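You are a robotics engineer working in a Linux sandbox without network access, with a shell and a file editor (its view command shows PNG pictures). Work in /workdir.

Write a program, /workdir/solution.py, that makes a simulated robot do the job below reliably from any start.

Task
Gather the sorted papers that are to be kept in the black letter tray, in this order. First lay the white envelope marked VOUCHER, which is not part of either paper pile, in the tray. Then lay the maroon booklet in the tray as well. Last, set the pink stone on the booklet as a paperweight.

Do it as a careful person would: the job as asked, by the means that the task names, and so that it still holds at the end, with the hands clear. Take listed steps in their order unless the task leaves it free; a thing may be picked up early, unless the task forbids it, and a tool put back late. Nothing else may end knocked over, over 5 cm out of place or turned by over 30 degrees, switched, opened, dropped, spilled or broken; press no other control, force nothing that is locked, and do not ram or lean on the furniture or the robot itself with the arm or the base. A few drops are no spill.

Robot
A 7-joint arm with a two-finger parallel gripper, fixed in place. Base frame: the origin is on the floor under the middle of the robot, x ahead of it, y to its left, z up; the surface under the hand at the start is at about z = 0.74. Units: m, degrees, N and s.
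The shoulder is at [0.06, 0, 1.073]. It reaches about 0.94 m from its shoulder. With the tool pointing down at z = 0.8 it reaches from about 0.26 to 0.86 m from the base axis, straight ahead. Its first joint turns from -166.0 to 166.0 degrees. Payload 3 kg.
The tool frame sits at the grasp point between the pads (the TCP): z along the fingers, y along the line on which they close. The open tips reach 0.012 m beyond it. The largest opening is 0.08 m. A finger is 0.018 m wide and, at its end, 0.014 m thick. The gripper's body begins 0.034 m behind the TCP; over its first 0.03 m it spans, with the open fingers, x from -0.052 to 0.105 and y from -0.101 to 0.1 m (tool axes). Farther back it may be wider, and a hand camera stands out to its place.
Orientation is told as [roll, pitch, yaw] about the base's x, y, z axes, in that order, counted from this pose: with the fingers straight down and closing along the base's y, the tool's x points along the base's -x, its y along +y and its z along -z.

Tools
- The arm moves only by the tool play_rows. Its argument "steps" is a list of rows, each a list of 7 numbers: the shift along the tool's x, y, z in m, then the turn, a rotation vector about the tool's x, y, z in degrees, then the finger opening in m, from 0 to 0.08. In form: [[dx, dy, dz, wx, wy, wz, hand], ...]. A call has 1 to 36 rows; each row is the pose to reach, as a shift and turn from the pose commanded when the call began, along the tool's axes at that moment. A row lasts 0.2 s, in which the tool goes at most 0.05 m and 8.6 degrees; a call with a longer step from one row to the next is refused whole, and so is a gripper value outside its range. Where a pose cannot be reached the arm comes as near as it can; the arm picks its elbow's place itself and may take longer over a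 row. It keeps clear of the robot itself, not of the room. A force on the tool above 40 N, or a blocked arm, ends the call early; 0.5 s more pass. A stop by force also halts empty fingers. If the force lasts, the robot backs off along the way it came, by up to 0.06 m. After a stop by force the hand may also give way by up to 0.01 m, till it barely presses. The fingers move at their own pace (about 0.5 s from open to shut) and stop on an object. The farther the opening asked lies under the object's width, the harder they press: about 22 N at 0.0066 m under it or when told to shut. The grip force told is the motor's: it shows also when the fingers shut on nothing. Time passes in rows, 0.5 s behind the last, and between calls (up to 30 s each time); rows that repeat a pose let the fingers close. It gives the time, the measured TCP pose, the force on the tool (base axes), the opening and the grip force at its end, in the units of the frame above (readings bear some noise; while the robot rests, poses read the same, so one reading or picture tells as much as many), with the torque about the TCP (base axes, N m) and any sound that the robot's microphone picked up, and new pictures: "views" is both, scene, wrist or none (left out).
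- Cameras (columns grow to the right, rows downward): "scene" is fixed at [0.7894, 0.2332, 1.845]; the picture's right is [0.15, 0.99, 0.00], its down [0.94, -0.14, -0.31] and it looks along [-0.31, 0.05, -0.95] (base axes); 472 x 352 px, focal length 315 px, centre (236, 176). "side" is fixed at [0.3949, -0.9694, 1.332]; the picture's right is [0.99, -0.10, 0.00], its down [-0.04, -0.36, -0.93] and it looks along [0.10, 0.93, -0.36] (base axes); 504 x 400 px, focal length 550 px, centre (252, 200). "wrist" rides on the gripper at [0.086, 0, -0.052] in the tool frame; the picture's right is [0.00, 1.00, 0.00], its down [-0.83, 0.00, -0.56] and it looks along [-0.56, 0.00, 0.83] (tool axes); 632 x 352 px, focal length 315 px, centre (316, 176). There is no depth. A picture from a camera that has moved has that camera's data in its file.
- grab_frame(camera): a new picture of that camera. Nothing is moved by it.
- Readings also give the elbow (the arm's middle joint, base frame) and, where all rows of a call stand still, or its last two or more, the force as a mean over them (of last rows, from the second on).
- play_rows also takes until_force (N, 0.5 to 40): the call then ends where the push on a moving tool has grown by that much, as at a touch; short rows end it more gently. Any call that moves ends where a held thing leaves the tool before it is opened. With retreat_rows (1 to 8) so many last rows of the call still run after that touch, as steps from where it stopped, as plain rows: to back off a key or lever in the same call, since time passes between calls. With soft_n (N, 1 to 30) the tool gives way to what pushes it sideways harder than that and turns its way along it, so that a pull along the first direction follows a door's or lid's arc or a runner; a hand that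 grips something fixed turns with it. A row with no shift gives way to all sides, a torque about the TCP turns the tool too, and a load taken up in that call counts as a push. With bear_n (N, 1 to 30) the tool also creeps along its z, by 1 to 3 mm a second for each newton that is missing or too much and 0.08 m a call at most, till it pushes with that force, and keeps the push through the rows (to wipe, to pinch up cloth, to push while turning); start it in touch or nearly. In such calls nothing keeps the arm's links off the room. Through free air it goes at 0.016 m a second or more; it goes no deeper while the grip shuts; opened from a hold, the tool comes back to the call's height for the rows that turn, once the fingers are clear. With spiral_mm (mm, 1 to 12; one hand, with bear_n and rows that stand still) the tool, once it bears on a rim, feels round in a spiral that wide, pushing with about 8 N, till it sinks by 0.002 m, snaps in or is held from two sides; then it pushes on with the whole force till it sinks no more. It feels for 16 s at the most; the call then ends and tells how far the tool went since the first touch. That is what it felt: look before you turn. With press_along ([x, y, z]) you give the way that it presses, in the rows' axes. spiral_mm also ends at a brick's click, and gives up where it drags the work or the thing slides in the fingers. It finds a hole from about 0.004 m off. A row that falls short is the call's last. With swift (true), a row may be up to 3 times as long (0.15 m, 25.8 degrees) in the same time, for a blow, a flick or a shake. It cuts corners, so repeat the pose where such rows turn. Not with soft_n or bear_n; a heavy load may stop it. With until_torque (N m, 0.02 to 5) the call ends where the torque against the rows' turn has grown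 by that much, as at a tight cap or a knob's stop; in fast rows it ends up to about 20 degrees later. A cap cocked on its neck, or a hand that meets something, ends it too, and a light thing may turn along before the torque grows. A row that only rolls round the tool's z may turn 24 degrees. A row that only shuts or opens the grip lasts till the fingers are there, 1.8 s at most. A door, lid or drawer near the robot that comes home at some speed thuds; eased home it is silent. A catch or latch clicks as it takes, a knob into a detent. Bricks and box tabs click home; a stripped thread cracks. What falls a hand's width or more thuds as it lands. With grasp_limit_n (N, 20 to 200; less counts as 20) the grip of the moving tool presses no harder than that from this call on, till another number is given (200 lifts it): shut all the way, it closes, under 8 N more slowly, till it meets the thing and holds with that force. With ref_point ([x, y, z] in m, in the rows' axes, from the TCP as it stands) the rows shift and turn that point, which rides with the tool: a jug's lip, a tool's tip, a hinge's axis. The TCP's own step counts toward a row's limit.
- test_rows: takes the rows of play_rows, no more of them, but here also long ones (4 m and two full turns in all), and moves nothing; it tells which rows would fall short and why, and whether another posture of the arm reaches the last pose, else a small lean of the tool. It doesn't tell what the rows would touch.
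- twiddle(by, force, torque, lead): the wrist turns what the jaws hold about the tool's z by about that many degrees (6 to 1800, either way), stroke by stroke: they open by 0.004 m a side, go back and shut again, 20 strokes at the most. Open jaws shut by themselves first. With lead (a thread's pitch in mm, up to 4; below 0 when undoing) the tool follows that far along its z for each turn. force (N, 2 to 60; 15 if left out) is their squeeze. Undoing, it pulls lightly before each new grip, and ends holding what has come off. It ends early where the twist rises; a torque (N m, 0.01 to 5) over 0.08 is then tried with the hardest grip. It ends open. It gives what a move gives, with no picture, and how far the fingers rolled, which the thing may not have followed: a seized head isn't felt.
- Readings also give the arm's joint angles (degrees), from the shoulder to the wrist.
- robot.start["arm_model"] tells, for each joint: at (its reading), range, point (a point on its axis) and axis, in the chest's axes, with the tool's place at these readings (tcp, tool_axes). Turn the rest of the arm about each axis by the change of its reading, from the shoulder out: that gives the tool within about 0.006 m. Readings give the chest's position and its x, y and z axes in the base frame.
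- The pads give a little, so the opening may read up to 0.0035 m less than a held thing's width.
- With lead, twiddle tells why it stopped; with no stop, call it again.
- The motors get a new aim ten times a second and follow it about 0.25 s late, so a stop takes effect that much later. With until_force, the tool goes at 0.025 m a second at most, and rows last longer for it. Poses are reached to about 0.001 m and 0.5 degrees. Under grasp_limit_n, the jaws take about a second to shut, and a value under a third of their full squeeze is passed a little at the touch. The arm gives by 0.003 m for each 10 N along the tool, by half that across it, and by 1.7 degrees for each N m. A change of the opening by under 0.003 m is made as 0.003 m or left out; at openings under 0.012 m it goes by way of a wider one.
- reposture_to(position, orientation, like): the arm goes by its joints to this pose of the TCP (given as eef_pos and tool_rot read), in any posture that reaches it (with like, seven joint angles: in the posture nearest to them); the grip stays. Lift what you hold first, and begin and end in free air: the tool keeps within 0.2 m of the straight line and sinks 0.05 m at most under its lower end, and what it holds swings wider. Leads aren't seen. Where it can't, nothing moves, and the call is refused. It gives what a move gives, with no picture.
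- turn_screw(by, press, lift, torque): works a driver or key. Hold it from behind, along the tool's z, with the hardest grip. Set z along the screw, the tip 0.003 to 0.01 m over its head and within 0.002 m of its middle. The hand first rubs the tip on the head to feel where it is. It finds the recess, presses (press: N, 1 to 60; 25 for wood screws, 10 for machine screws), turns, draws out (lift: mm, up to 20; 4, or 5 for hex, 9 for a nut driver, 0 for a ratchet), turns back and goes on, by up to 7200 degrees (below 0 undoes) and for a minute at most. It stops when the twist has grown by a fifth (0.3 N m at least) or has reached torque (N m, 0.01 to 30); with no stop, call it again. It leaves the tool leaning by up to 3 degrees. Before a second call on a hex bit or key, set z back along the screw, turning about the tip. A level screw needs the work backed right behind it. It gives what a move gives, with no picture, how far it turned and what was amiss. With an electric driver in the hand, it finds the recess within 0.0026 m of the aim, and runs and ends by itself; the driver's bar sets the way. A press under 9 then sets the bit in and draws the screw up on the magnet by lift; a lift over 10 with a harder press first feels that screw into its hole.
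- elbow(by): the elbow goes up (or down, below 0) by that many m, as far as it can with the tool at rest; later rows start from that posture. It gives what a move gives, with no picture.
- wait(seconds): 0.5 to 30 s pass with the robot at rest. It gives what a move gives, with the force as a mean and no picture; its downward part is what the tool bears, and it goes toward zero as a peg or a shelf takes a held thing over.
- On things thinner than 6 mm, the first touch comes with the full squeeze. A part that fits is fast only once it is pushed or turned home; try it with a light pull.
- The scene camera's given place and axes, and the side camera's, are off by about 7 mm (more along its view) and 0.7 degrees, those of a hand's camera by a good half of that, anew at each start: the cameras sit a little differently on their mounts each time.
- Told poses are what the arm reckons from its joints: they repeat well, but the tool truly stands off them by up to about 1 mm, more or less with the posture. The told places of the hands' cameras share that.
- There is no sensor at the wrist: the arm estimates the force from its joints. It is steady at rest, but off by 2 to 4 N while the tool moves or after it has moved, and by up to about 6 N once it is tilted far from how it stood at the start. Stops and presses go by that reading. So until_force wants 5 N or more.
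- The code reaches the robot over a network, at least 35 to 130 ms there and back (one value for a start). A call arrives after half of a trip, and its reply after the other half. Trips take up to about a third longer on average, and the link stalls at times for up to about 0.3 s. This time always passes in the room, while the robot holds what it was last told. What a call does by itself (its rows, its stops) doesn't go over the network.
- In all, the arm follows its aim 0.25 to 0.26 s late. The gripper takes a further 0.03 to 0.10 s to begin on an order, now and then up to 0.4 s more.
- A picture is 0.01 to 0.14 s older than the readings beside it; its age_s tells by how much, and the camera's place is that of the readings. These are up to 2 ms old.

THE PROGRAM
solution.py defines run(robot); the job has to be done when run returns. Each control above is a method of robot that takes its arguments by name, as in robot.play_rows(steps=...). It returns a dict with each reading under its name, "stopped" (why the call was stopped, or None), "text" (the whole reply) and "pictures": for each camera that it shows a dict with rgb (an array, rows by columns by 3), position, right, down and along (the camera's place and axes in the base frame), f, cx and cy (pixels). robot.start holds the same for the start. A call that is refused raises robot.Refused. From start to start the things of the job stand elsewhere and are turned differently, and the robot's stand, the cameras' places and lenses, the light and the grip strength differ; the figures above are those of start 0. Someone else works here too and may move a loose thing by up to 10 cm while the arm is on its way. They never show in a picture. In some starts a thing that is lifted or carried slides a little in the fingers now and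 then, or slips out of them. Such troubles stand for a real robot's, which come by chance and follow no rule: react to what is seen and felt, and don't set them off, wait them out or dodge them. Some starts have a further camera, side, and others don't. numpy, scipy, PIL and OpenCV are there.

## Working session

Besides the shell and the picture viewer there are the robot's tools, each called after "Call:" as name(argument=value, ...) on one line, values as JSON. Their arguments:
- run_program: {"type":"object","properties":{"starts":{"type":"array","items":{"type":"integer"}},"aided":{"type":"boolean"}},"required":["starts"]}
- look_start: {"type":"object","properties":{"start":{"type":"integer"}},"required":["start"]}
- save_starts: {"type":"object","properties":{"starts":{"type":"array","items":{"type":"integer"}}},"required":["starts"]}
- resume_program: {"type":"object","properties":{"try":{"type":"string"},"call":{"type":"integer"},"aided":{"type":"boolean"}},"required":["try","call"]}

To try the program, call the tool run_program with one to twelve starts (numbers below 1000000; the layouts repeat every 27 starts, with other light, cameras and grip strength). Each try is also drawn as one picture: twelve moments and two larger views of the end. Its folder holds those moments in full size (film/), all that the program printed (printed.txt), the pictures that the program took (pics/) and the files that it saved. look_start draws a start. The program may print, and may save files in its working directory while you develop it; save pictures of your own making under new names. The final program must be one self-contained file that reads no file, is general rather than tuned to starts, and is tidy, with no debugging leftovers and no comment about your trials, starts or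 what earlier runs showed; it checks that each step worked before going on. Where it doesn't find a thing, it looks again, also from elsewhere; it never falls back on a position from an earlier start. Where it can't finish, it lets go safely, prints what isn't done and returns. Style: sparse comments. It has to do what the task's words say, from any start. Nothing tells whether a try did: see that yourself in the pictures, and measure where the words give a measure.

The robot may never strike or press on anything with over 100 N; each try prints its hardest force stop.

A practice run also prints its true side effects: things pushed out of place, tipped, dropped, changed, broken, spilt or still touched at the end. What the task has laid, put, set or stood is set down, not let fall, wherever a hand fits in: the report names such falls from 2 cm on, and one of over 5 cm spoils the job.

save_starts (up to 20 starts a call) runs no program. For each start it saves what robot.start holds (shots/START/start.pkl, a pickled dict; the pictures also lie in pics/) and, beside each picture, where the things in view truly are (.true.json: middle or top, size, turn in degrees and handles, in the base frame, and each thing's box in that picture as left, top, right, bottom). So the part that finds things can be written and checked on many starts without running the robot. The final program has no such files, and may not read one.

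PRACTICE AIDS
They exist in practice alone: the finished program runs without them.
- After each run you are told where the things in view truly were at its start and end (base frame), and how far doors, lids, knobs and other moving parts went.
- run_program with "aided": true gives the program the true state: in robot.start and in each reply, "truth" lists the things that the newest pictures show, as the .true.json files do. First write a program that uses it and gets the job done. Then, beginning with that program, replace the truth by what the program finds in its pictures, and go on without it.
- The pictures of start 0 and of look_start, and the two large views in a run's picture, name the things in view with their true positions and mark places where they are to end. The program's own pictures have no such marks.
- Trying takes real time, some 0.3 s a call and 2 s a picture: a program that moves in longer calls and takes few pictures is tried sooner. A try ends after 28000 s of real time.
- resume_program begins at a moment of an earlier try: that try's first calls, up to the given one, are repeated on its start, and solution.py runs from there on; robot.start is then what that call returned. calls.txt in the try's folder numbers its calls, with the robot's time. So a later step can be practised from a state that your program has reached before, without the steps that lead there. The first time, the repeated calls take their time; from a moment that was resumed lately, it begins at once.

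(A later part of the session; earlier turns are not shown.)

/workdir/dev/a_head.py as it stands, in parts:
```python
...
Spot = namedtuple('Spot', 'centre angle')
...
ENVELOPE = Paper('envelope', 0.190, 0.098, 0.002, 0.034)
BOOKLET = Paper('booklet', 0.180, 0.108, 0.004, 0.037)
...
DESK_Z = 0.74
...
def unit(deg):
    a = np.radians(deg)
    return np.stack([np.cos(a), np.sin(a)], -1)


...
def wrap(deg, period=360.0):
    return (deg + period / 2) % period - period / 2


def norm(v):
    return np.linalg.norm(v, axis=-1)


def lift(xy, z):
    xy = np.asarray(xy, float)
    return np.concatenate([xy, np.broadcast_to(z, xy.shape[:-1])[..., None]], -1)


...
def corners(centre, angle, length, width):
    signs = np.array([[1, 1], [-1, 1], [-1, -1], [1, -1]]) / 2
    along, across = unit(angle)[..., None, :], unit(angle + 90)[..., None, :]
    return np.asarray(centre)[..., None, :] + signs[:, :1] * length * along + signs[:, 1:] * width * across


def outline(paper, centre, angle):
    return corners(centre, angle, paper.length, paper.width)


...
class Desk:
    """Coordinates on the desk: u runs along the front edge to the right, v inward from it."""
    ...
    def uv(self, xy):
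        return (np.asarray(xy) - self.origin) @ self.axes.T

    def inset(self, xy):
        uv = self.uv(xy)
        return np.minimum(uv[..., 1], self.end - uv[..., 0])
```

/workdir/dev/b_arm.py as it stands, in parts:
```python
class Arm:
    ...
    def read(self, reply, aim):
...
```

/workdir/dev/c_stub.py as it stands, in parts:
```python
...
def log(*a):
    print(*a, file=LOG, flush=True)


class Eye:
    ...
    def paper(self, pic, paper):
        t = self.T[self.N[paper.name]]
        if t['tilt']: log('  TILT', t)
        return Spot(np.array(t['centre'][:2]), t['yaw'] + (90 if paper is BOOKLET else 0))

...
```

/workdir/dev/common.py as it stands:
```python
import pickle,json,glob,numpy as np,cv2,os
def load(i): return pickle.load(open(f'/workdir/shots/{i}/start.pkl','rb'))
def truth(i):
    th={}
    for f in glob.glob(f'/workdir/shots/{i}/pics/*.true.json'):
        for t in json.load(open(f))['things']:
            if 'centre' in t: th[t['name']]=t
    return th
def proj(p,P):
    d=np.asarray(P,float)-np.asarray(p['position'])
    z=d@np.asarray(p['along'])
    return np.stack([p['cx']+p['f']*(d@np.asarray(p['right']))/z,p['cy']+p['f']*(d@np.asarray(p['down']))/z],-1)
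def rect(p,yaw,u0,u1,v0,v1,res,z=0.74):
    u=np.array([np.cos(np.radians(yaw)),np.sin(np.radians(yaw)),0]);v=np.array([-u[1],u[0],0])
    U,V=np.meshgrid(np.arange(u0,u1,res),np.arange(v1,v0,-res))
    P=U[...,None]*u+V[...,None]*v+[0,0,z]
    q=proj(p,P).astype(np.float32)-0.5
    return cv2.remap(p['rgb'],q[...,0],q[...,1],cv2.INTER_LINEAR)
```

View /workdir/dev/m1.png

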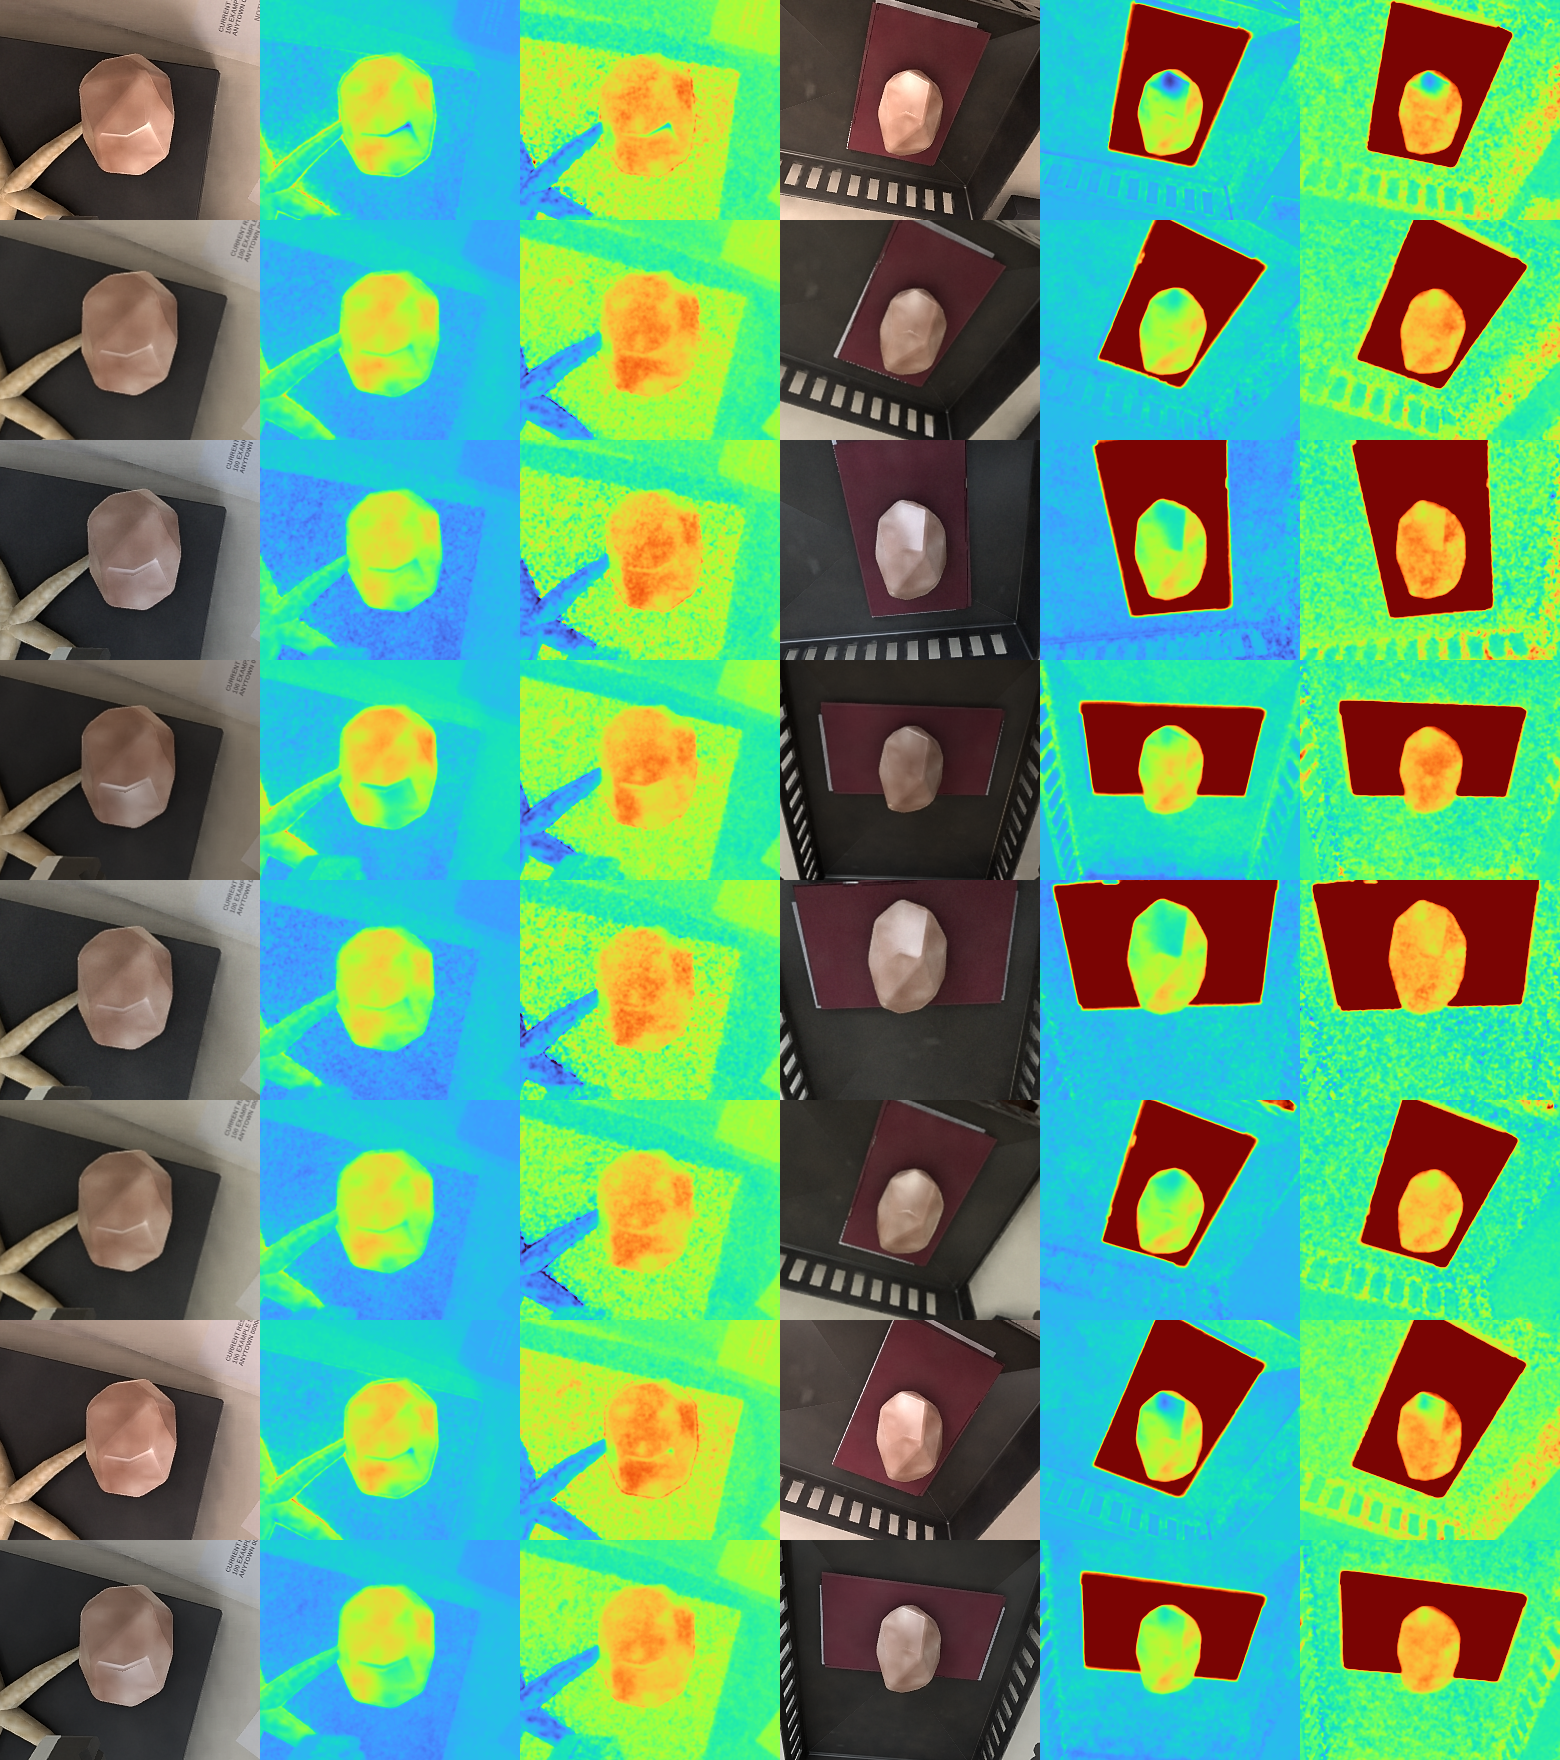

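```bash
cd /workdir && cat > dev/c_eye.py <<'E'


def ramp(value, low, high):
    return np.clip((value - low) / (high - low), 0, 1)


def local(points, spot):
    return (points - spot.centre) @ unit(np.array([0, 90]) + spot.angle).T


def beyond(points, spot, length, width):
    """How far points lie outside a rectangle."""
    return (np.abs(local(points, spot)) - [length / 2, width / 2]).max(-1)


class View:
    """A picture with its camera. Colours are measured against the desk's tint."""

    def __init__(self, picture, opening=None):
        self.told_axes = np.array([picture[k] for k in ('right', 'down', 'along')], float)
        self.told_position = np.array(picture['position'], float)
        self.f, self.middle = picture['f'], np.array([picture['cx'], picture['cy']]) - 0.5
        self.rgb = cv2.GaussianBlur(picture['rgb'].astype(np.float32), (0, 0), 0.9)
        self.pixels = np.stack(np.meshgrid(*map(np.arange, self.rgb.shape[1::-1])), -1)
        self.clear = np.ones(self.rgb.shape[:2], bool)
        if opening is not None:
            x, y = np.moveaxis((self.pixels - self.middle) / self.f, -1, 0)
            inner = opening / 0.2 - 0.11
            self.clear = (y < 0.25) | (np.abs(x) < inner) | (np.abs(x) > inner + 0.3 + 1.3 * (y - 0.25))
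        grey = self.rgb.mean(2)
        self.light = grey / np.percentile(grey[self.clear], 92)
        self.seat(np.zeros(6))

    def seat(self, mount):
        """Corrects the told camera by a shift and a turn in its own axes."""
        self.position = self.told_position + mount[:3] @ self.told_axes
        self.axes = Rotation.from_rotvec(mount[3:]).as_matrix() @ self.told_axes

    def balance(self, tint):
        red, green, blue = np.moveaxis(np.log(self.rgb / tint + 4), -1, 0)
        self.red, self.blue = red - green, blue - green
        self.maroon = np.minimum(ramp(self.red, 0.2, 0.55), ramp(self.blue, -0.02, 0.14))
        self.white = np.clip((self.blue - self.red / 2) / 0.07, -0.4, 1.4) * ramp(self.light, 0.4, 0.6)

    def project(self, points):
        seen = (points - self.position) @ self.axes.T
        return self.middle + self.f * seen[..., :2] / np.maximum(seen[..., 2:], 1e-3)

    def rays(self, pixels):
        rays = lift((pixels - self.middle) / self.f, 1.0) @ self.axes
        return rays / norm(rays)[..., None]

    def ground(self, pixels, z):
        rays = self.rays(pixels)
        return self.position[:2] + rays[..., :2] * (z - self.position[2]) / np.minimum(rays[..., 2:], -1e-3)

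    def sample(self, image, xy, z):
        """Values of an image at points on a level; NaN where they are out of sight."""
        at = np.moveaxis(self.project(lift(xy, z))[..., ::-1], -1, 0)
        return ndimage.map_coordinates(np.where(self.clear, image, np.nan), at, order=1, cval=np.nan)

    def edges(self, image, xy, outward, z, reach):
        """Where an image drops most on short lines through the points, and by how much."""
        t = np.arange(-reach - 0.004, reach + 0.0041, 0.0005)
        lines = self.sample(image, xy[:, None] + t[:, None] * outward[..., None, :], z)
        drop = -ndimage.gaussian_filter1d(lines, 3, order=1, truncate=2.7)[:, 8:-8]
        best, rows = np.nan_to_num(drop, nan=-1).argmax(1) + 8, np.arange(len(xy))
        return xy + t[best, None] * outward, lines[rows, best - 8] - lines[rows, best + 8]


def guess_desk(views, shoulder):
    """The front edge, roughly: a long straight line with light behind it and the dark floor before it."""
    yaws, distances = np.arange(-180.0, 10, 2), np.arange(0.1, 0.45, 0.01)
    u, v = np.meshgrid(np.arange(-0.6, 0.8, 0.025), np.arange(0.0, 0.6, 0.01))
    score = np.zeros((len(yaws), len(distances)))
    for view in views:
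        for i, yaw in enumerate(yaws):
            bright = view.sample(ramp(view.light, 0.3, 0.55), Desk(yaw, shoulder, 0).at(np.stack([u, v], -1)), DESK_Z)
            at = lambda step: bright[10 + step:10 + step + len(distances)]
            score[i] += np.nansum(at(1) * at(4) * at(9) * (1 - at(-1)) * (1 - at(-4)), 1) * 0.025
    i, j = np.unravel_index(score.argmax(), score.shape)
    return Desk(yaws[i], shoulder + distances[j] * unit(yaws[i] + 90), 0.6) if score[i, j] > 0.25 else None


def measure_desk(view, desk, shoulder):
    """The front edge and the right end, from a picture taken over the desk along that edge."""
    for reach in (0.06, 0.015):
        us = np.arange(0.1, 0.62, 0.005)
        found, drop = view.edges(view.light, desk.at(np.c_[us, 0 * us]), -desk.axes[1], DESK_Z, reach)
        u, v = desk.uv(found[drop > 0.35]).T
        if len(u) < 25:
            return None
        pairs = np.argwhere(u[:, None] - u > 0.05).T
        slopes = (v[pairs[0]] - v[pairs[1]]) / (u[pairs[0]] - u[pairs[1]])
        near = np.abs(v - v[pairs[0], None] - slopes[:, None] * (u - u[pairs[0], None])) < 0.0012
        near = near[near.sum(1).argmax()]
        slope, offset = np.polyfit(u[near], v[near], 1)
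        yaw = desk.yaw + np.degrees(np.arctan(slope))
        inward = unit(yaw + 90)
        desk = Desk(yaw, shoulder + inward * ((desk.at([0, offset]) - shoulder) @ inward), desk.end)
    us = np.arange(0.45, 1.0, 0.002)
    strip = desk.at(np.stack(np.meshgrid(us, np.arange(0.02, 0.36, 0.01)), -1))
    profile = np.ma.median(np.ma.masked_invalid(view.sample(view.light, strip, DESK_Z)), 0).filled(0)
    ends = np.flatnonzero(profile[8:] < 0.8 * profile[:-8])
    if near.sum() < 20 or not len(ends):
        return None
    return Desk(desk.yaw, desk.origin, us[ends[0] + 7])


def desk_tint(view, desk):
    on_desk = desk.inset(view.ground(view.pixels, DESK_Z))
    colours = view.rgb[view.clear & (on_desk > 0.02) & (view.light > 0.6) & (view.rgb.max(2) < 252)]
    return np.median(colours / colours.mean(1, keepdims=True), 0)


def rectangles(view, image, desk, z, length, width, count):
    """The places on the desk where a rectangle stands out most from what lies round it."""
    cell = 0.005
    grid = desk.at(np.stack(np.meshgrid(np.arange(-0.7, desk.end + 0.1, cell), np.arange(-0.12, 0.55, cell)), -1))
    plan = np.nan_to_num(view.sample(image, grid, z)).astype(np.float32)
    span = np.arange(-int(0.75 * length / cell), int(0.75 * length / cell) + 1) * cell
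    window = np.stack(np.meshgrid(span, span), -1)
    angles, scores = np.arange(0, 180, 5), []
    for angle in angles:
        out = beyond(window, Spot(0, angle), length, width)
        inside, ring = out < -0.002, (out > 0.003) & (out < 0.025)
        scores.append(cv2.filter2D(plan, -1, inside / inside.sum() - ring / ring.sum(), borderType=cv2.BORDER_CONSTANT))
    score, angle = np.max(scores, 0), angles[np.argmax(scores, 0)] + desk.yaw
    for _ in range(count):
        peak = np.unravel_index(score.argmax(), score.shape)
        if score[peak] < 0.15:
            return
        yield Spot(grid[peak], angle[peak])
        score[norm(grid - grid[peak]) < width] = 0


def fit_paper(view, paper, spot, z):
    """Fits the paper's outline to edges near a spot."""
    image = view.white if paper is ENVELOPE else view.maroon
    steps = np.linspace(0.06, 0.94, 24)[:, None, None]
    for reach in (0.014, 0.007, 0.004):
        ends = outline(paper, *spot)
        points = (ends + steps * (np.roll(ends, -1, 0) - ends)).reshape(-1, 2)
        outward = np.tile(unit(spot.angle + np.array([90, 180, 270, 0])), (24, 1))
        found, drop = view.edges(image, points, outward, z, reach)
        strong = drop > 0.22
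        if strong.sum() < 12:
            return None
        misfit = lambda x: beyond(found, Spot(x[:2], np.degrees(x[2])), paper.length, paper.width)
        x = optimize.least_squares(lambda x: misfit(x)[strong], [*spot.centre, np.radians(spot.angle)],
                                   loss='soft_l1', f_scale=0.001).x
        spot = Spot(x[:2], np.degrees(x[2]))
    good = strong & (np.abs(misfit(x)) < 0.003)
    sides = good.reshape(24, 4).mean(0)
    sure = sides[1::2].min() > 0.25 and sides[::2].max() > 0.6 and sides.mean() > 0.45
    return Sighting(spot, sure, sides, view.project(lift(found[good], z)))


def fit_mount(views, sightings, paper, z):
    """The wrist camera's error on its mount, from views of one paper; None if they disagree."""
    def misfit(x):
        spot, out = Spot(x[6:8], np.degrees(x[8])), []
        for view, sighting in zip(views, sightings):
            view.seat(x[:6])
            out.append(beyond(view.ground(sighting.pixels, z), spot, paper.length + x[9], paper.width + x[10]))
        return np.r_[np.concatenate(out), x[:3] * 0.4, x[3:6] * 0.25, x[9:] * 1.5]

    first = sightings[0].spot
    fit = optimize.least_squares(misfit, np.r_[np.zeros(6), first.centre, np.radians(first.angle), 0, 0],
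                                 loss='soft_l1', f_scale=0.001)
    return fit.x[:6] if np.percentile(np.abs(fit.fun), 80) < 0.0015 and norm(fit.x[:3]) < 0.015 else None
E
sed -i "s/^Press = namedtuple.*/&\nSighting = namedtuple('Sighting', 'spot sure sides pixels')/" dev/a_head.py
cat > dev/lib.py <<'E'
import pickle,glob,sys,time,numpy as np
np.set_printoptions(suppress=True,linewidth=200,precision=3)
sys.path.insert(0,'/workdir/dev')
from common import load,truth
exec(open('/workdir/dev/a_head.py').read()+open('/workdir/dev/c_eye.py').read())
SH=np.array([.06,0.])
def tdesk(T):
    st=T['rose quartz stone']; yaw=st['yaw']-5
    u,v=unit(yaw),unit(yaw+90); d=np.array(st['centre'][:2])-SH
    return Desk(yaw,SH+v*(d@v-.46),d@u+1.045)
def tspot(T,n):
    t=T[{'envelope':'voucher envelope','booklet':'maroon booklet','tray':'letter tray'}[n]]
    return Spot(np.array(t['centre'][:2]),t['yaw']+(0 if n=='envelope' else 90))
def recs(pat='runs/0*/rec.pkl'):
    for f in sorted(glob.glob('/workdir/'+pat)): yield f.split('/')[-2],pickle.load(open(f,'rb'))
def mk(r): return View(r['pic'],r['reply'].get('gripper_width',.08) if r['cam']=='wrist' else None)
E
cat > dev/t_desk.py <<'E'
from lib import *
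for i in range(40):
    s=load(i);D=tdesk(truth(i)); out=[]
    t=time.time()
    for cams in (['scene'],['scene','wrist']):
        d=guess_desk([View(s['pictures'][c],.08 if c=='wrist' else None) for c in cams],SH)
        out.append(None if d is None else (d.yaw-D.yaw,round(D.uv(d.origin)[1],3)))
    print(i,out,round(time.time()-t,2))
for n,rec in recs():
    r=[r for r in rec if r['tag']=='survey'][0]; D=tdesk(r['T'])
    g=Desk(D.yaw+3,D.origin+.02*D.axes[1],.6)
    d=measure_desk(mk(r),g,SH)
    print(n,round(d.yaw-D.yaw,2),D.uv(d.at([.5,0]))[1].round(4),round(d.end-D.end,3),desk_tint(mk(r),d), r['pic']['right'])
E
python3 dev/t_desk.py
```

```text
0 [(np.float64(1.0), np.float64(0.014)), (np.float64(1.0), np.float64(0.014))] 0.13
1 [(np.float64(1.0), np.float64(-0.016)), (np.float64(1.0), np.float64(-0.016))] 0.13
2 [(np.float64(1.0), np.float64(-0.016)), (np.float64(1.0), np.float64(-0.016))] 0.13
3 [(np.float64(-8.0), np.float64(0.019)), (np.float64(-8.0), np.float64(0.019))] 0.12
4 [(np.float64(90.0), np.float64(-0.178)), (np.float64(-80.0), np.float64(-0.152))] 0.12
5 [(np.float64(1.0), np.float64(-0.016)), (np.float64(1.0), np.float64(-0.016))] 0.13
6 [(np.float64(-1.0), np.float64(0.003)), (np.float64(-1.0), np.float64(0.003))] 0.13
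7 [(np.float64(1.0), np.float64(-0.006)), (np.float64(-1.0), np.float64(0.004))] 0.13
8 [(np.float64(-1.0), np.float64(0.004)), (np.float64(-1.0), np.float64(0.004))] 0.12
9 [(np.float64(1.0), np.float64(-0.006)), (np.float64(1.0), np.float64(-0.006))] 0.13
10 [(np.float64(-1.0), np.float64(0.014)), (np.float64(-1.0), np.float64(0.014))] 0.12
11 [(np.float64(-1.0), np.float64(0.003)), (np.float64(-1.0), np.float64(0.003))] 0.13
12 [(np.float64(1.0), np.float64(-0.006)), (np.float64(1.0), np.float64(-0.006))] 0.13
13 [(np.float64(1.0), np.float64(-0.016)), (np.float64(-1.0), np.float64(-0.016))] 0.13
14 [(np.float64(-1.0), np.float64(-0.007)), (np.float64(-1.0), np.float64(-0.007))] 0.13
15 [(np.float64(1.0), np.float64(-0.006)), (np.float64(1.0), np.float64(-0.006))] 0.13
16 [(np.float64(-1.0), np.float64(-0.006)), (np.float64(-7.0), np.float64(0.032))] 0.13
17 [(np.float64(-1.0), np.float64(-0.016)), (np.float64(-1.0), np.float64(-0.016))] 0.13
18 [(np.float64(1.0), np.float64(-0.006)), (np.float64(1.0), np.float64(-0.006))] 0.13
19 [(np.float64(-1.0), np.float64(-0.006)), (np.float64(-1.0), np.float64(-0.006))] 0.13
20 [(np.float64(-1.0), np.float64(0.024)), (np.float64(-1.0), np.float64(0.024))] 0.13
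21 [(np.float64(-1.0), np.float64(-0.016)), (np.float64(-1.0), np.float64(-0.006))] 0.13
22 [(np.float64(0.0), np.float64(-0.018)), (np.float64(0.0), np.float64(-0.018))] 0.14
23 [(np.float64(-1.0), np.float64(0.004)), (np.float64(-1.0), np.float64(0.004))] 0.13
24 [(np.float64(1.0), np.float64(-0.006)), (np.float64(1.0), np.float64(-0.006))] 0.13
25 [(np.float64(1.0), np.float64(-0.026)), (np.float64(1.0), np.float64(-0.026))] 0.13
26 [(np.float64(45.0), np.float64(-0.14)), (np.float64(45.0), np.float64(-0.14))] 0.13
27 [(np.float64(-1.0), np.float64(-0.006)), (np.float64(-1.0), np.float64(-0.006))] 0.13
28 [(np.float64(1.0), np.float64(0.014)), (np.float64(1.0), np.float64(0.014))] 0.13
29 [(np.float64(-1.0), np.float64(-0.006)), (np.float64(-1.0), np.float64(-0.006))] 0.13
30 [(np.float64(0.0), np.float64(-0.009)), (np.float64(0.0), np.float64(-0.009))] 0.12
31 [(np.float64(2.0), np.float64(-0.028)), (np.float64(-80.0), np.float64(-0.152))] 0.12
32 [(np.float64(-1.0), np.float64(0.004)), (np.float64(-1.0), np.float64(0.004))] 0.13
33 [(np.float64(1.0), np.float64(-0.006)), (np.float64(1.0), np.float64(-0.006))] 0.12
34 [(np.float64(1.0), np.float64(0.004)), (np.float64(1.0), np.float64(0.004))] 0.12
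35 [(np.float64(-1.0), np.float64(0.004)), (np.float64(-1.0), np.float64(0.004))] 0.12
36 [(np.float64(-1.0), np.float64(0.014)), (np.float64(-1.0), np.float64(0.014))] 0.12
37 [(np.float64(-1.0), np.float64(-0.016)), (np.float64(-1.0), np.float64(-0.016))] 0.12
38 [(np.float64(-1.0), np.float64(0.004)), (np.float64(-1.0), np.float64(0.004))] 0.12
39 [(np.float64(1.0), np.float64(-0.006)), (np.float64(1.0), np.float64(-0.006))] 0.12
009_start1 0.05 0.0001 0.003 [1.045 1.022 0.932] [ 0.708  0.706 -0.006]
009_start2 0.41 0.002 0.01 [1.091 0.985 0.923] [ 0.71   0.705 -0.005]
009_start3 -0.39 0.0057 0.004 [1.008 0.999 0.993] [ 1.    -0.002 -0.001]
010_start10 -0.1 0.0018 0.0 [1.036 1.008 0.955] [ 0.711  0.704 -0.001]
010_start12 0.08 0.0008 0.006 [1.126 0.99  0.883] [0.703 0.711 0.001]
010_start13 -0.18 0.0026 0.009 [0.981 1.005 1.014] [0.705 0.709 0.001]
010_start4 -0.02 -0.0027 0.002 [1.013 1.014 0.972] [ 1.    -0.001 -0.   ]
010_start5 0.25 0.0038 -0.002 [1.02  1.014 0.965] [0.708 0.706 0.001]
010_start6 0.08 0.0059 -0.002 [1.028 1.018 0.954] [ 0.703  0.711 -0.001]
010_start7 0.09 0.0014 0.009 [1.062 1.012 0.925] [ 0.71   0.704 -0.004]
010_start9 -0.34 -0.0019 -0.003 [1.005 1.009 0.985] [0.708 0.706 0.003]
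```

```bash
cd /workdir && cat > dev/t_paper.py <<'E'
from lib import *
pat=sys.argv[1] if len(sys.argv)>1 else 'runs/0*/rec.pkl'
for n,rec in recs(pat):
    r=[r for r in rec if r['tag']=='survey'][0]; D=tdesk(r['T']); tint=desk_tint(mk(r),D)
    E={'envelope':[],'booklet':[]};t0=time.time();cnt=0
    for k,r in enumerate(rec):
        if r['cam']!='wrist' or r['tag'] in('over','open','stoneheld','start'): continue
        v=mk(r); v.balance(tint);cnt+=1
        tr=tspot(r['T'],'tray')
        for p in (ENVELOPE,BOOKLET):
            ts=tspot(r['T'],p.name)
            zf=lambda s:DESK_Z+p.thick+(.005 if beyond(s.centre,tr,.345,.255)<0 else 0)
            S=[fit_paper(v,p,s,zf(s)) for s in rectangles(v,v.white if p is ENVELOPE else v.maroon,D,DESK_Z+.003,p.length,p.width,3)]
            S=[s for s in S if s]
            vis=np.isfinite(v.sample(v.light,outline(p,*ts),zf(ts))).sum()
            if p is ENVELOPE and norm(ts.centre-tspot(r['T'],'booklet').centre)<.05: vis=0
            sure=[s for s in S if s.sure]
            for s in sure:
                e=norm(s.spot.centre-ts.centre)
                if e>.012: print('  FALSE',n,k,r['tag'],p.name,e.round(3),s.sides)
                else: E[p.name].append((e*1000,abs(wrap(s.spot.angle-ts.angle,180)),s.sides.min(),s.sides.mean()))
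            if vis==4 and not sure: print('  MISS',n,k,r['tag'],p.name,[(norm(s.spot.centre-ts.centre).round(3),s.sides) for s in S])
    print(n,{k:(len(e),np.mean(e,0),np.max(e,0)[:2]) for k,e in E.items()},round((time.time()-t0)/cnt,2))
E
python3 dev/t_paper.py
```

```text
Traceback (most recent call last):
  File "/workdir/dev/t_paper.py", line 9, in <module>
    tr=tspot(r['T'],'tray')
  File "/workdir/dev/lib.py", line 12, in tspot
    t=T[{'envelope':'voucher envelope','booklet':'maroon booklet','tray':'letter tray'}[n]]
      ~^^^^^^^^^^^^^^^^^^^^^^^^^^^^^^^^^^^^^^^^^^^^^^^^^^^^^^^^^^^^^^^^^^^^^^^^^^^^^^^^^^^^
KeyError: 'letter tray'
```

```bash
cd /workdir && python3 - <<'E'
s=open('dev/lib.py').read()
s=s.replace("""def tspot(T,n):
""","""def tspot(T,n):
    if n=='tray': return Spot(np.array(T['traytop']['top'][:2]),T['traytop']['yaw']+90)
""")
open('dev/lib.py','w').write(s)
E
python3 dev/t_paper.py
```

```text
009_start1 {'envelope': (14, array([1.706, 0.215, 0.976, 0.99 ]), array([3.946, 0.543])), 'booklet': (18, array([1.595, 0.386, 0.729, 0.914]), array([4.182, 1.215]))} 0.24
009_start2 {'envelope': (19, array([6.552, 0.367, 0.993, 0.998]), array([7.804, 0.706])), 'booklet': (22, array([5.932, 0.509, 0.907, 0.957]), array([7.821, 0.993]))} 0.24
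  MISS 009_start3 3 survey envelope [(np.float64(0.004), array([1. , 0. , 0.5, 1. ])), (np.float64(0.099), array([0.5  , 0.042, 0.5  , 0.   ]))]
  MISS 009_start3 5 survey envelope [(np.float64(0.463), array([0.  , 0.  , 1.  , 0.25])), (np.float64(0.004), array([1.   , 0.   , 0.958, 1.   ])), (np.float64(0.521), array([0.   , 0.   , 0.5  , 0.083]))]
  MISS 009_start3 8 hover envelope [(np.float64(0.002), array([1., 0., 1., 0.])), (np.float64(0.101), array([0.458, 0.   , 0.458, 0.   ])), (np.float64(0.076), array([0.458, 0.   , 0.458, 0.   ]))]
  MISS 009_start3 10 hover envelope [(np.float64(0.004), array([0.792, 0.   , 1.   , 1.   ])), (np.float64(0.004), array([0.792, 0.167, 1.   , 1.   ])), (np.float64(0.096), array([0.25 , 0.042, 0.458, 0.   ]))]
  MISS 009_start3 12 hover envelope [(np.float64(0.004), array([1.  , 0.25, 1.  , 0.5 ])), (np.float64(0.114), array([0.333, 0.   , 0.333, 0.   ])), (np.float64(0.11), array([0.375, 0.417, 0.417, 0.   ]))]
  MISS 009_start3 14 hover envelope [(np.float64(0.005), array([0.667, 0.167, 0.333, 0.25 ])), (np.float64(0.004), array([1.   , 1.   , 0.333, 0.   ])), (np.float64(0.107), array([0.   , 0.   , 0.   , 0.458]))]
  MISS 009_start3 15 find envelope [(np.float64(0.004), array([0.333, 0.167, 1.   , 1.   ])), (np.float64(0.092), array([0.25 , 0.083, 0.458, 0.   ]))]
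  MISS 009_start3 16 hover envelope [(np.float64(0.004), array([0.375, 0.   , 1.   , 1.   ])), (np.float64(0.082), array([0.625, 0.   , 0.458, 0.   ])), (np.float64(0.091), array([0.5 , 0.  , 0.25, 0.75]))]
  MISS 009_start3 18 hover envelope [(np.float64(0.004), array([1.   , 0.   , 0.792, 0.   ])), (np.float64(0.111), array([0.542, 0.   , 0.208, 0.125])), (np.float64(0.096), array([0.5  , 0.   , 0.292, 0.583]))]
009_start3 {'envelope': (7, array([3.655, 0.203, 0.845, 0.955]), array([4.341, 0.418])), 'booklet': (12, array([3.388, 0.133, 0.691, 0.89 ]), array([4.674, 0.462]))} 0.22
  FALSE 010_start10 40 stone envelope 0.481 [0.875 0.542 0.042 0.542]
010_start10 {'envelope': (23, array([2.797, 0.174, 0.975, 0.993]), array([3.813, 0.36 ])), 'booklet': (18, array([3.234, 0.311, 0.75 , 0.935]), array([4.284, 1.   ]))} 0.23
010_start12 {'envelope': (19, array([2.745, 0.327, 0.978, 0.994]), array([3.929, 0.54 ])), 'booklet': (13, array([2.31 , 0.302, 0.776, 0.929]), array([3.126, 0.533]))} 0.24
  MISS 010_start13 3 survey envelope [(np.float64(0.001), array([0.917, 0.   , 0.458, 1.   ])), (np.float64(0.454), array([0.   , 0.   , 0.25 , 0.667])), (np.float64(0.387), array([0.292, 0.   , 0.25 , 0.   ]))]
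  MISS 010_start13 9 find envelope [(np.float64(0.002), array([1.   , 0.125, 1.   , 1.   ])), (np.float64(0.111), array([0.417, 0.   , 0.417, 0.   ])), (np.float64(0.119), array([0.375, 0.   , 0.333, 0.   ]))]
  MISS 010_start13 11 find envelope [(np.float64(0.003), array([1.   , 0.042, 0.208, 1.   ])), (np.float64(0.118), array([0.25 , 0.   , 0.25 , 0.083]))]
  MISS 010_start13 20 hover envelope [(np.float64(0.001), array([1.   , 1.   , 0.375, 0.125])), (np.float64(0.103), array([0.458, 0.083, 0.167, 0.   ])), (np.float64(0.107), array([0.083, 0.   , 0.167, 0.083]))]
  FALSE 010_start13 42 stone envelope 0.53 [0.875 0.625 0.083 0.333]
010_start13 {'envelope': (16, array([2.044, 0.294, 0.875, 0.967]), array([2.995, 0.842])), 'booklet': (22, array([1.119, 0.452, 0.811, 0.918]), array([2.59 , 1.455]))} 0.23
010_start4 {'envelope': (15, array([4.453, 0.112, 1.   , 1.   ]), array([4.843, 0.233])), 'booklet': (16, array([4.359, 0.264, 0.763, 0.928]), array([9.492, 0.956]))} 0.23
  MISS 010_start5 7 find envelope [(np.float64(0.002), array([1.   , 0.   , 1.   , 0.708])), (np.float64(0.082), array([0.625, 0.   , 0.625, 0.   ])), (np.float64(0.006), array([0.708, 0.   , 0.708, 0.   ]))]
  MISS 010_start5 8 hover envelope [(np.float64(0.002), array([1., 0., 1., 0.])), (np.float64(0.03), array([0.375, 0.   , 0.375, 0.   ])), (np.float64(0.086), array([0.5, 0. , 0.5, 0. ]))]
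  MISS 010_start5 9 find envelope [(np.float64(0.003), array([1.   , 0.   , 1.   , 0.458])), (np.float64(0.003), array([1.   , 0.458, 1.   , 0.042])), (np.float64(0.002), array([0.75, 0.  , 0.75, 0.  ]))]
  MISS 010_start5 10 hover envelope [(np.float64(0.002), array([1.   , 0.625, 1.   , 0.167])), (np.float64(0.107), array([0.5, 0. , 0.5, 0. ])), (np.float64(0.017), array([0.75, 0.  , 0.75, 0.  ]))]
  MISS 010_start5 12 hover envelope [(np.float64(0.006), array([0.875, 0.042, 1.   , 1.   ])), (np.float64(0.093), array([0.458, 0.   , 0.458, 0.   ])), (np.float64(0.101), array([0.458, 0.125, 0.458, 0.   ]))]
  MISS 010_start5 14 hover envelope [(np.float64(0.003), array([1., 0., 1., 0.])), (np.float64(0.095), array([0.375, 0.   , 0.417, 0.   ])), (np.float64(0.114), array([0.5  , 0.167, 0.417, 0.   ]))]
  MISS 010_start5 15 find envelope [(np.float64(0.002), array([1.   , 1.   , 1.   , 0.208])), (np.float64(0.002), array([0.708, 0.   , 0.667, 0.   ])), (np.float64(0.103), array([0.458, 0.167, 0.458, 0.   ]))]
  MISS 010_start5 16 hover envelope [(np.float64(0.003), array([0.958, 0.   , 1.   , 0.   ])), (np.float64(0.102), array([0.333, 0.   , 0.417, 0.   ])), (np.float64(0.104), array([0.458, 0.   , 0.458, 0.042]))]
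  MISS 010_start5 18 hover envelope [(np.float64(0.003), array([1., 0., 1., 0.])), (np.float64(0.072), array([0.042, 0.   , 0.917, 0.   ])), (np.float64(0.123), array([0.292, 0.167, 0.208, 0.   ]))]
  MISS 010_start5 20 hover envelope [(np.float64(0.002), array([1., 0., 1., 0.])), (np.float64(0.081), array([0.542, 0.   , 0.625, 0.   ])), (np.float64(0.094), array([0.5  , 0.   , 0.375, 0.417]))]
  MISS 010_start5 26 find envelope [(np.float64(0.001), array([1.   , 0.   , 0.542, 1.   ])), (np.float64(0.388), array([0.875, 0.   , 0.   , 0.   ])), (np.float64(0.289), array([0.292, 0.   , 0.667, 0.792]))]
  MISS 010_start5 28 hover booklet [(np.float64(0.002), array([1.   , 0.292, 1.   , 0.208])), (np.float64(0.009), array([0.833, 0.   , 0.833, 0.   ]))]
010_start5 {'envelope': (8, array([2.057, 0.807, 0.646, 0.885]), array([4.196, 0.878])), 'booklet': (7, array([1.675, 0.402, 0.738, 0.935]), array([2.23, 0.86]))} 0.24
010_start6 {'envelope': (15, array([3.757, 0.197, 1.   , 1.   ]), array([5.015, 0.361])), 'booklet': (14, array([3.974, 0.168, 0.875, 0.955]), array([6.554, 0.614]))} 0.24
  MISS 010_start7 3 survey envelope [(np.float64(0.004), array([1.   , 0.208, 1.   , 0.375])), (np.float64(0.107), array([0.5, 0. , 0.5, 0. ])), (np.float64(0.105), array([0.458, 0.625, 0.5  , 0.   ]))]
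  MISS 010_start7 8 hover envelope [(np.float64(0.002), array([1.   , 0.083, 1.   , 0.125])), (np.float64(0.102), array([0.458, 0.125, 0.5  , 0.   ])), (np.float64(0.062), array([0.792, 0.   , 0.792, 0.   ]))]
  MISS 010_start7 10 hover envelope [(np.float64(0.003), array([0.958, 0.   , 1.   , 0.875])), (np.float64(0.096), array([0.458, 0.   , 0.208, 0.75 ])), (np.float64(0.01), array([0.875, 0.   , 0.708, 0.   ]))]
  MISS 010_start7 20 hover booklet [(np.float64(0.003), array([0.5  , 0.292, 0.5  , 0.292])), (np.float64(0.01), array([0.75 , 0.542, 0.583, 0.042])), (np.float64(0.002), array([1.   , 0.   , 0.458, 1.   ]))]
  MISS 010_start7 22 hover booklet [(np.float64(0.002), array([0.375, 0.292, 0.5  , 0.292])), (np.float64(0.005), array([0.125, 0.   , 0.333, 0.   ])), (np.float64(0.009), array([0.667, 0.708, 0.167, 0.   ]))]
  MISS 010_start7 24 hover booklet [(np.float64(0.002), array([0.667, 0.292, 0.417, 0.292])), (np.float64(0.002), array([0.708, 0.   , 0.625, 1.   ])), (np.float64(0.006), array([0.875, 0.   , 0.625, 0.   ]))]
  MISS 010_start7 26 hover booklet [(np.float64(0.002), array([1.   , 0.   , 0.542, 0.   ])), (np.float64(0.002), array([1.   , 0.   , 0.542, 0.042]))]
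010_start7 {'envelope': (6, array([1.894, 0.185, 0.785, 0.939]), array([2.624, 0.668])), 'booklet': (16, array([2.503, 0.918, 0.656, 0.859]), array([4.422, 2.478]))} 0.24
010_start9 {'envelope': (12, array([4.683, 0.252, 1.   , 1.   ]), array([4.932, 0.432])), 'booklet': (19, array([4.699, 0.517, 0.811, 0.949]), array([6.016, 1.951]))} 0.23
```

```bash
cd /workdir && python3 - <<'E'
s=open('dev/c_eye.py').read()
a=s.index('def fit_paper'); b=s.index('def fit_mount')
s=s[:a]+'''def fit_paper(view, paper, spot, z):
    """Fits the paper's outline, give or take a little in scale, to the edges near a spot."""
    image = view.white if paper is ENVELOPE else view.maroon
    steps, scale = np.linspace(0.06, 0.94, 24)[:, None, None], 1.0

    def misfit(x, points):
        return beyond(points, Spot(x[:2], np.degrees(x[2])), paper.length * x[3], paper.width * x[3])

    for reach in (0.014, 0.007, 0.004):
        ends = corners(*spot, paper.length * scale, paper.width * scale)
        points = (ends + steps * (np.roll(ends, -1, 0) - ends)).reshape(-1, 2)
        outward = np.tile(unit(spot.angle + np.array([90, 180, 270, 0])), (24, 1))
        found, drop = view.edges(image, points, outward, z, reach)
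        strong = drop > 0.22
        if strong.sum() < 12:
            return None
        x = optimize.least_squares(lambda x: np.r_[misfit(x, found[strong]), 0.02 * (x[3] - 1)],
                                   [*spot.centre, np.radians(spot.angle), 1.0], loss='soft_l1', f_scale=0.001).x
        spot, scale = Spot(x[:2], np.degrees(x[2])), np.clip(x[3], 0.93, 1.07)
    good = strong & (np.abs(misfit(np.r_[x[:3], scale], found)) < 0.003)
    sides = good.reshape(24, 4).mean(0)
    sure = sides[1::2].min() > 0.25 and sides[::2].max() > 0.6 and sides.mean() > 0.58
    return Sighting(spot, sure, sides, view.project(lift(found[good], z)))


'''+s[b:]
open('dev/c_eye.py','w').write(s)
E
python3 dev/t_paper.py | sed 's/np.float64//g;s/array//g'
cat > dev/t_mount.py <<'E'
from lib import *
pat=sys.argv[1] if len(sys.argv)>1 else 'runs/0*/rec.pkl'
for n,rec in recs(pat):
    r=[r for r in rec if r['tag']=='survey'][0]; D=tdesk(r['T']); tint=desk_tint(mk(r),D)
    # reference mount from truth, on all sure views of both papers
    obs=[]
    for k,r in enumerate(rec):
        if r['cam']!='wrist' or r['tag'] in('over','open','stoneheld','start'): continue
        v=mk(r); v.balance(tint); tr=tspot(r['T'],'tray')
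        for p in (ENVELOPE,BOOKLET):
            ts=tspot(r['T'],p.name)
            if beyond(ts.centre,tr,.345,.255)<0: continue
            s=fit_paper(v,p,ts,DESK_Z+p.thick)
            if s and s.sure: obs.append((v,p,ts,s,r['tag']))
    def res(x):
        o=[]
        for v,p,ts,s,_ in obs:
            v.seat(x[:6]); b=x[6:8] if p is ENVELOPE else x[8:10]
            o.append(beyond(v.ground(s.pixels,DESK_Z+p.thick),ts,p.length+b[0],p.width+b[1]))
        return np.concatenate(o)
    f=optimize.least_squares(res,np.zeros(10),loss='soft_l1',f_scale=.001)
    b0=[o for o in obs if o[1] is BOOKLET]; b0=[o for o in b0 if norm(o[2].centre-b0[0][2].centre)<.0005]
    m=fit_mount([o[0] for o in b0],[o[3] for o in b0],BOOKLET,DESK_Z+.004)
    print(n,'ref',f.x[:3]*1000,np.degrees(f.x[3:6]),f.x[6:]*1000,'rms',(1000*np.std(f.fun)).round(2),'| own',len(b0),None if m is None else (m[:3]*1000,np.degrees(m[3:]),(1000*np.std(res(np.r_[m,f.x[6:]]))).round(2)))
E
python3 dev/t_mount.py | sed 's/np.float64//g;s/array//g'
```

```text
009_start1 {'envelope': (14, ([1.568, 0.231, 0.955, 0.982]), ([3.008, 0.555])), 'booklet': (14, ([1.574, 0.341, 0.768, 0.931]), ([2.968, 0.9  ]))} 0.27
009_start2 {'envelope': (18, ([6.445, 0.397, 0.993, 0.998]), ([7.279, 0.721])), 'booklet': (19, ([5.738, 0.498, 0.912, 0.956]), ([7.46 , 0.876]))} 0.26
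  MISS 009_start3 3 survey envelope [((0.005), ([0.958, 0.   , 0.458, 1.   ])), ((0.099), ([0.5  , 0.042, 0.5  , 0.   ])), ((0.295), ([0.125, 0.   , 0.208, 0.   ]))]
  MISS 009_start3 15 find envelope [((0.003), ([0.292, 0.167, 1.   , 1.   ])), ((0.09), ([0.542, 0.042, 0.5  , 0.   ]))]
009_start3 {'envelope': (17, ([4.259, 0.277, 0.787, 0.932]), ([10.784,  0.745])), 'booklet': (12, ([3.437, 0.224, 0.917, 0.969]), ([5.16 , 0.753]))} 0.25
010_start10 {'envelope': (24, ([2.799, 0.164, 0.976, 0.993]), ([3.785, 0.389])), 'booklet': (15, ([3.276, 0.283, 0.786, 0.947]), ([3.959, 0.495]))} 0.26
010_start12 {'envelope': (23, ([2.78 , 0.346, 0.958, 0.988]), ([4.158, 0.583])), 'booklet': (15, ([2.378, 0.197, 0.875, 0.958]), ([3.257, 0.473]))} 0.26
  MISS 010_start13 3 survey envelope [((0.006), ([0.958, 0.25 , 0.667, 1.   ])), ((0.455), ([0.   , 0.   , 0.25 , 0.708])), ((0.381), ([0.167, 0.   , 0.25 , 0.   ]))]
  MISS 010_start13 20 hover envelope [((0.006), ([1.   , 1.   , 0.958, 0.   ])), ((0.098), ([0.417, 0.042, 0.167, 0.042])), ((0.115), ([0.208, 0.   , 0.25 , 0.042]))]
010_start13 {'envelope': (18, ([2.388, 0.268, 0.831, 0.956]), ([7.571, 0.862])), 'booklet': (15, ([1.232, 0.343, 0.864, 0.951]), ([2.785, 0.608]))} 0.24
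010_start4 {'envelope': (13, ([4.442, 0.124, 1.   , 1.   ]), ([4.828, 0.249])), 'booklet': (16, ([3.833, 0.204, 0.88 , 0.965]), ([5.667, 0.661]))} 0.24
010_start5 {'envelope': (21, ([2.654, 0.713, 0.954, 0.985]), ([7.506, 0.93 ])), 'booklet': (12, ([2.016, 0.22 , 0.917, 0.966]), ([4.147, 0.48 ]))} 0.25
010_start6 {'envelope': (12, ([3.896, 0.213, 1.   , 1.   ]), ([5.012, 0.393])), 'booklet': (10, ([3.817, 0.154, 0.783, 0.929]), ([6.649, 0.393]))} 0.24
010_start7 {'envelope': (10, ([2.082, 0.299, 0.996, 0.998]), ([4.296, 0.762])), 'booklet': (17, ([2.308, 0.388, 0.87 , 0.968]), ([3.719, 0.753]))} 0.24
010_start9 {'envelope': (16, ([4.748, 0.261, 1.   , 1.   ]), ([6.017, 0.447])), 'booklet': (19, ([4.947, 0.387, 0.871, 0.968]), ([7.335, 0.69 ]))} 0.23
009_start1 ref [ 2.134 -0.124  1.146] [-0.044  0.161 -0.11 ] [ 0.259  0.098 -0.476  1.276] rms 0.79 | own 6 None
009_start2 ref [ 1.309 -6.766 -5.184] [ 0.358  0.162 -0.253] [0.6   0.415 1.799 2.378] rms 0.77 | own 4 (([ 2.508, -6.332, -4.246]), ([ 0.355,  0.372, -0.323]), (0.88))
009_start3 ref [  3.49    0.682 -10.779] [-0.5    0.766  0.243] [1.747 0.809 1.961 2.71 ] rms 1.59 | own 2 (([-1.865,  6.672, -3.074]), ([-0.47 , -0.177, -0.28 ]), (5.88))
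010_start10 ref [0.52  3.372 1.413] [-0.188  0.145  0.135] [0.592 0.259 0.278 1.636] rms 0.72 | own 4 (([1.991, 2.931, 1.521]), ([-0.275,  0.244,  0.215]), (1.2))
010_start12 ref [ 1.535 -1.889  0.317] [-0.06   0.138  0.212] [0.513 0.377 0.341 2.11 ] rms 0.78 | own 5 (([ 3.035, -3.364,  1.784]), ([0.101, 0.417, 0.125]), (0.99))
010_start13 ref [-2.835  1.181  2.132] [-0.345 -0.302 -0.155] [-1.239 -1.92  -0.849  0.425] rms 1.41 | own 5 (([-1.704, -0.423,  0.33 ]), ([ 0.145,  0.042, -0.024]), (1.7))
010_start4 ref [1.124 2.231 4.832] [-0.052 -0.35  -0.065] [-0.848 -0.5   -0.249  1.19 ] rms 0.84 | own 2 (([1.623, 1.823, 5.093]), ([ 0.045, -0.295, -0.126]), (0.87))
010_start5 ref [ 3.181  1.212 -9.666] [-0.101  0.226 -0.424] [-0.296 -0.167  0.772  2.255] rms 0.72 | own 3 (([-1.706,  3.28 , -7.119]), ([ 0.027, -0.878, -0.029]), (2.83))
010_start6 ref [-0.624  3.004 -0.856] [-0.094  0.329  0.058] [-1.303 -0.613 -0.819  1.114] rms 0.64 | own 3 (([-0.281,  1.732, -1.269]), ([ 0.194,  0.509, -0.02 ]), (0.92))
010_start7 ref [-0.052 -0.984  8.44 ] [-0.024  0.37   0.237] [-0.396 -0.265 -1.017  0.89 ] rms 1.02 | own 3 (([ 1.853, -3.218,  9.407]), ([ 0.376,  0.856, -0.123]), (1.32))
010_start9 ref [1.458 4.571 1.168] [-0.233 -0.286  0.116] [-0.226 -0.32   0.513  1.971] rms 0.65 | own 3 (([1.456, 1.281, 0.728]), ([-0.094, -0.267, -0.174]), (2.25))
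```

```bash
cd /workdir && cat > dev/t_mount2.py <<'E'
from lib import *
for n,rec in recs(sys.argv[1]):
    r=[r for r in rec if r['tag']=='survey'][0]; D=tdesk(r['T']); tint=desk_tint(mk(r),D)
    obs=[]
    for k,r in enumerate(rec):
        if r['cam']!='wrist' or r['tag'] in('over','open','stoneheld','start'): continue
        v=mk(r); v.balance(tint); tr=tspot(r['T'],'tray')
        for p in (ENVELOPE,BOOKLET):
            ts=tspot(r['T'],p.name)
            if beyond(ts.centre,tr,.345,.255)<0: continue
            s=fit_paper(v,p,ts,DESK_Z+p.thick)
            if s and s.sure: obs.append((v,p,ts,s,r['tag'],k))
    def res(x,split=False):
        o=[]
        for v,p,ts,s,_,_ in obs:
            v.seat(x[:6]); b=x[6:8] if p is ENVELOPE else x[8:10]
            q=(s.pixels-v.middle)/v.f
            q=q*(1+x[10]+x[11]*(q**2).sum(1,keepdims=True))
            o.append(beyond(v.ground(q*v.f+v.middle,DESK_Z+p.thick),ts,p.length+b[0],p.width+b[1]))
        return o if split else np.concatenate(o)
    f=optimize.least_squares(res,np.zeros(12),loss='soft_l1',f_scale=.001)
    print(n,'ref',f.x[:3]*1000,np.degrees(f.x[3:6]),f.x[6:10]*1000,f.x[10:],'rms',(1000*np.std(f.fun)).round(2))
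    if n[-2:] in('t3','13'): print([(o[5],o[1].name[0],float((1000*np.std(e)).round(1))) for o,e in zip(obs,res(f.x,True))])
E
python3 dev/t_mount2.py 'runs/0*/rec.pkl'
```

```text
009_start1 ref [ 1.864 -0.352  1.073] [-0.001  0.112 -0.135] [-0.191 -0.131 -0.801  1.055] [-0.004  0.009] rms 0.79
009_start2 ref [ 1.027 -6.819 -4.418] [ 0.365  0.107 -0.257] [0.437 0.297 1.685 2.296] [0.001 0.005] rms 0.77
009_start3 ref [ 3.373  1.03  -8.351] [-0.564  0.739  0.258] [2.649 1.181 2.767 3.091] [0.013 0.01 ] rms 1.55
[(5, 'e', 4.5), (7, 'e', 0.5), (8, 'e', 1.7), (9, 'e', 0.5), (10, 'e', 0.7), (11, 'e', 0.8), (12, 'e', 0.7), (13, 'e', 0.5), (14, 'e', 1.6), (16, 'e', 1.2), (17, 'e', 1.2), (18, 'e', 0.9), (19, 'e', 1.1), (25, 'b', 0.8), (26, 'b', 0.8), (27, 'b', 0.7), (28, 'b', 0.7), (29, 'b', 1.5), (30, 'b', 0.8), (31, 'b', 1.3)]
010_start10 ref [0.366 3.019 1.715] [-0.12   0.121  0.111] [0.15  0.019 0.14  1.522] [-0.003  0.009] rms 0.7
010_start12 ref [ 1.174 -1.967  0.945] [-0.047  0.069  0.195] [0.371 0.286 0.213 2.024] [0.001 0.004] rms 0.77
010_start13 ref [-2.84   1.442  4.004] [-0.401 -0.304 -0.15 ] [-0.821 -1.69  -0.441  0.639] [ 0.01  -0.001] rms 1.4
[(3, 'b', 1.0), (5, 'b', 1.0), (7, 'e', 1.0), (8, 'e', 1.2), (9, 'e', 1.2), (10, 'e', 1.1), (11, 'e', 3.7), (12, 'e', 0.9), (12, 'b', 2.3), (13, 'e', 1.3), (14, 'e', 1.0), (15, 'e', 1.4), (16, 'e', 0.8), (17, 'e', 0.6), (18, 'e', 0.5), (19, 'e', 1.3), (21, 'e', 1.3), (27, 'b', 0.9), (28, 'b', 1.3), (29, 'b', 0.7), (30, 'b', 0.9), (31, 'b', 1.2), (32, 'b', 0.7), (33, 'b', 0.9), (34, 'b', 1.2), (35, 'b', 1.2)]
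010_start4 ref [1.268 1.991 5.244] [-0.012 -0.314 -0.075] [-1.336 -0.76  -0.754  0.882] [-0.003  0.01 ] rms 0.84
010_start5 ref [ 3.253  1.126 -9.804] [-0.085  0.241 -0.422] [-0.441 -0.25   0.632  2.174] [-0.002  0.003] rms 0.71
010_start6 ref [-0.525  2.974 -1.23 ] [-0.086  0.349  0.061] [-1.323 -0.62  -0.823  1.128] [-0.002 -0.   ] rms 0.64
010_start7 ref [-0.724 -1.321  9.448] [0.046 0.241 0.195] [-0.663 -0.393 -1.191  0.762] [0.    0.015] rms 1.01
010_start9 ref [1.385 4.523 1.265] [-0.224 -0.299  0.111] [-0.285 -0.349  0.474  1.941] [-0.     0.001] rms 0.65
```

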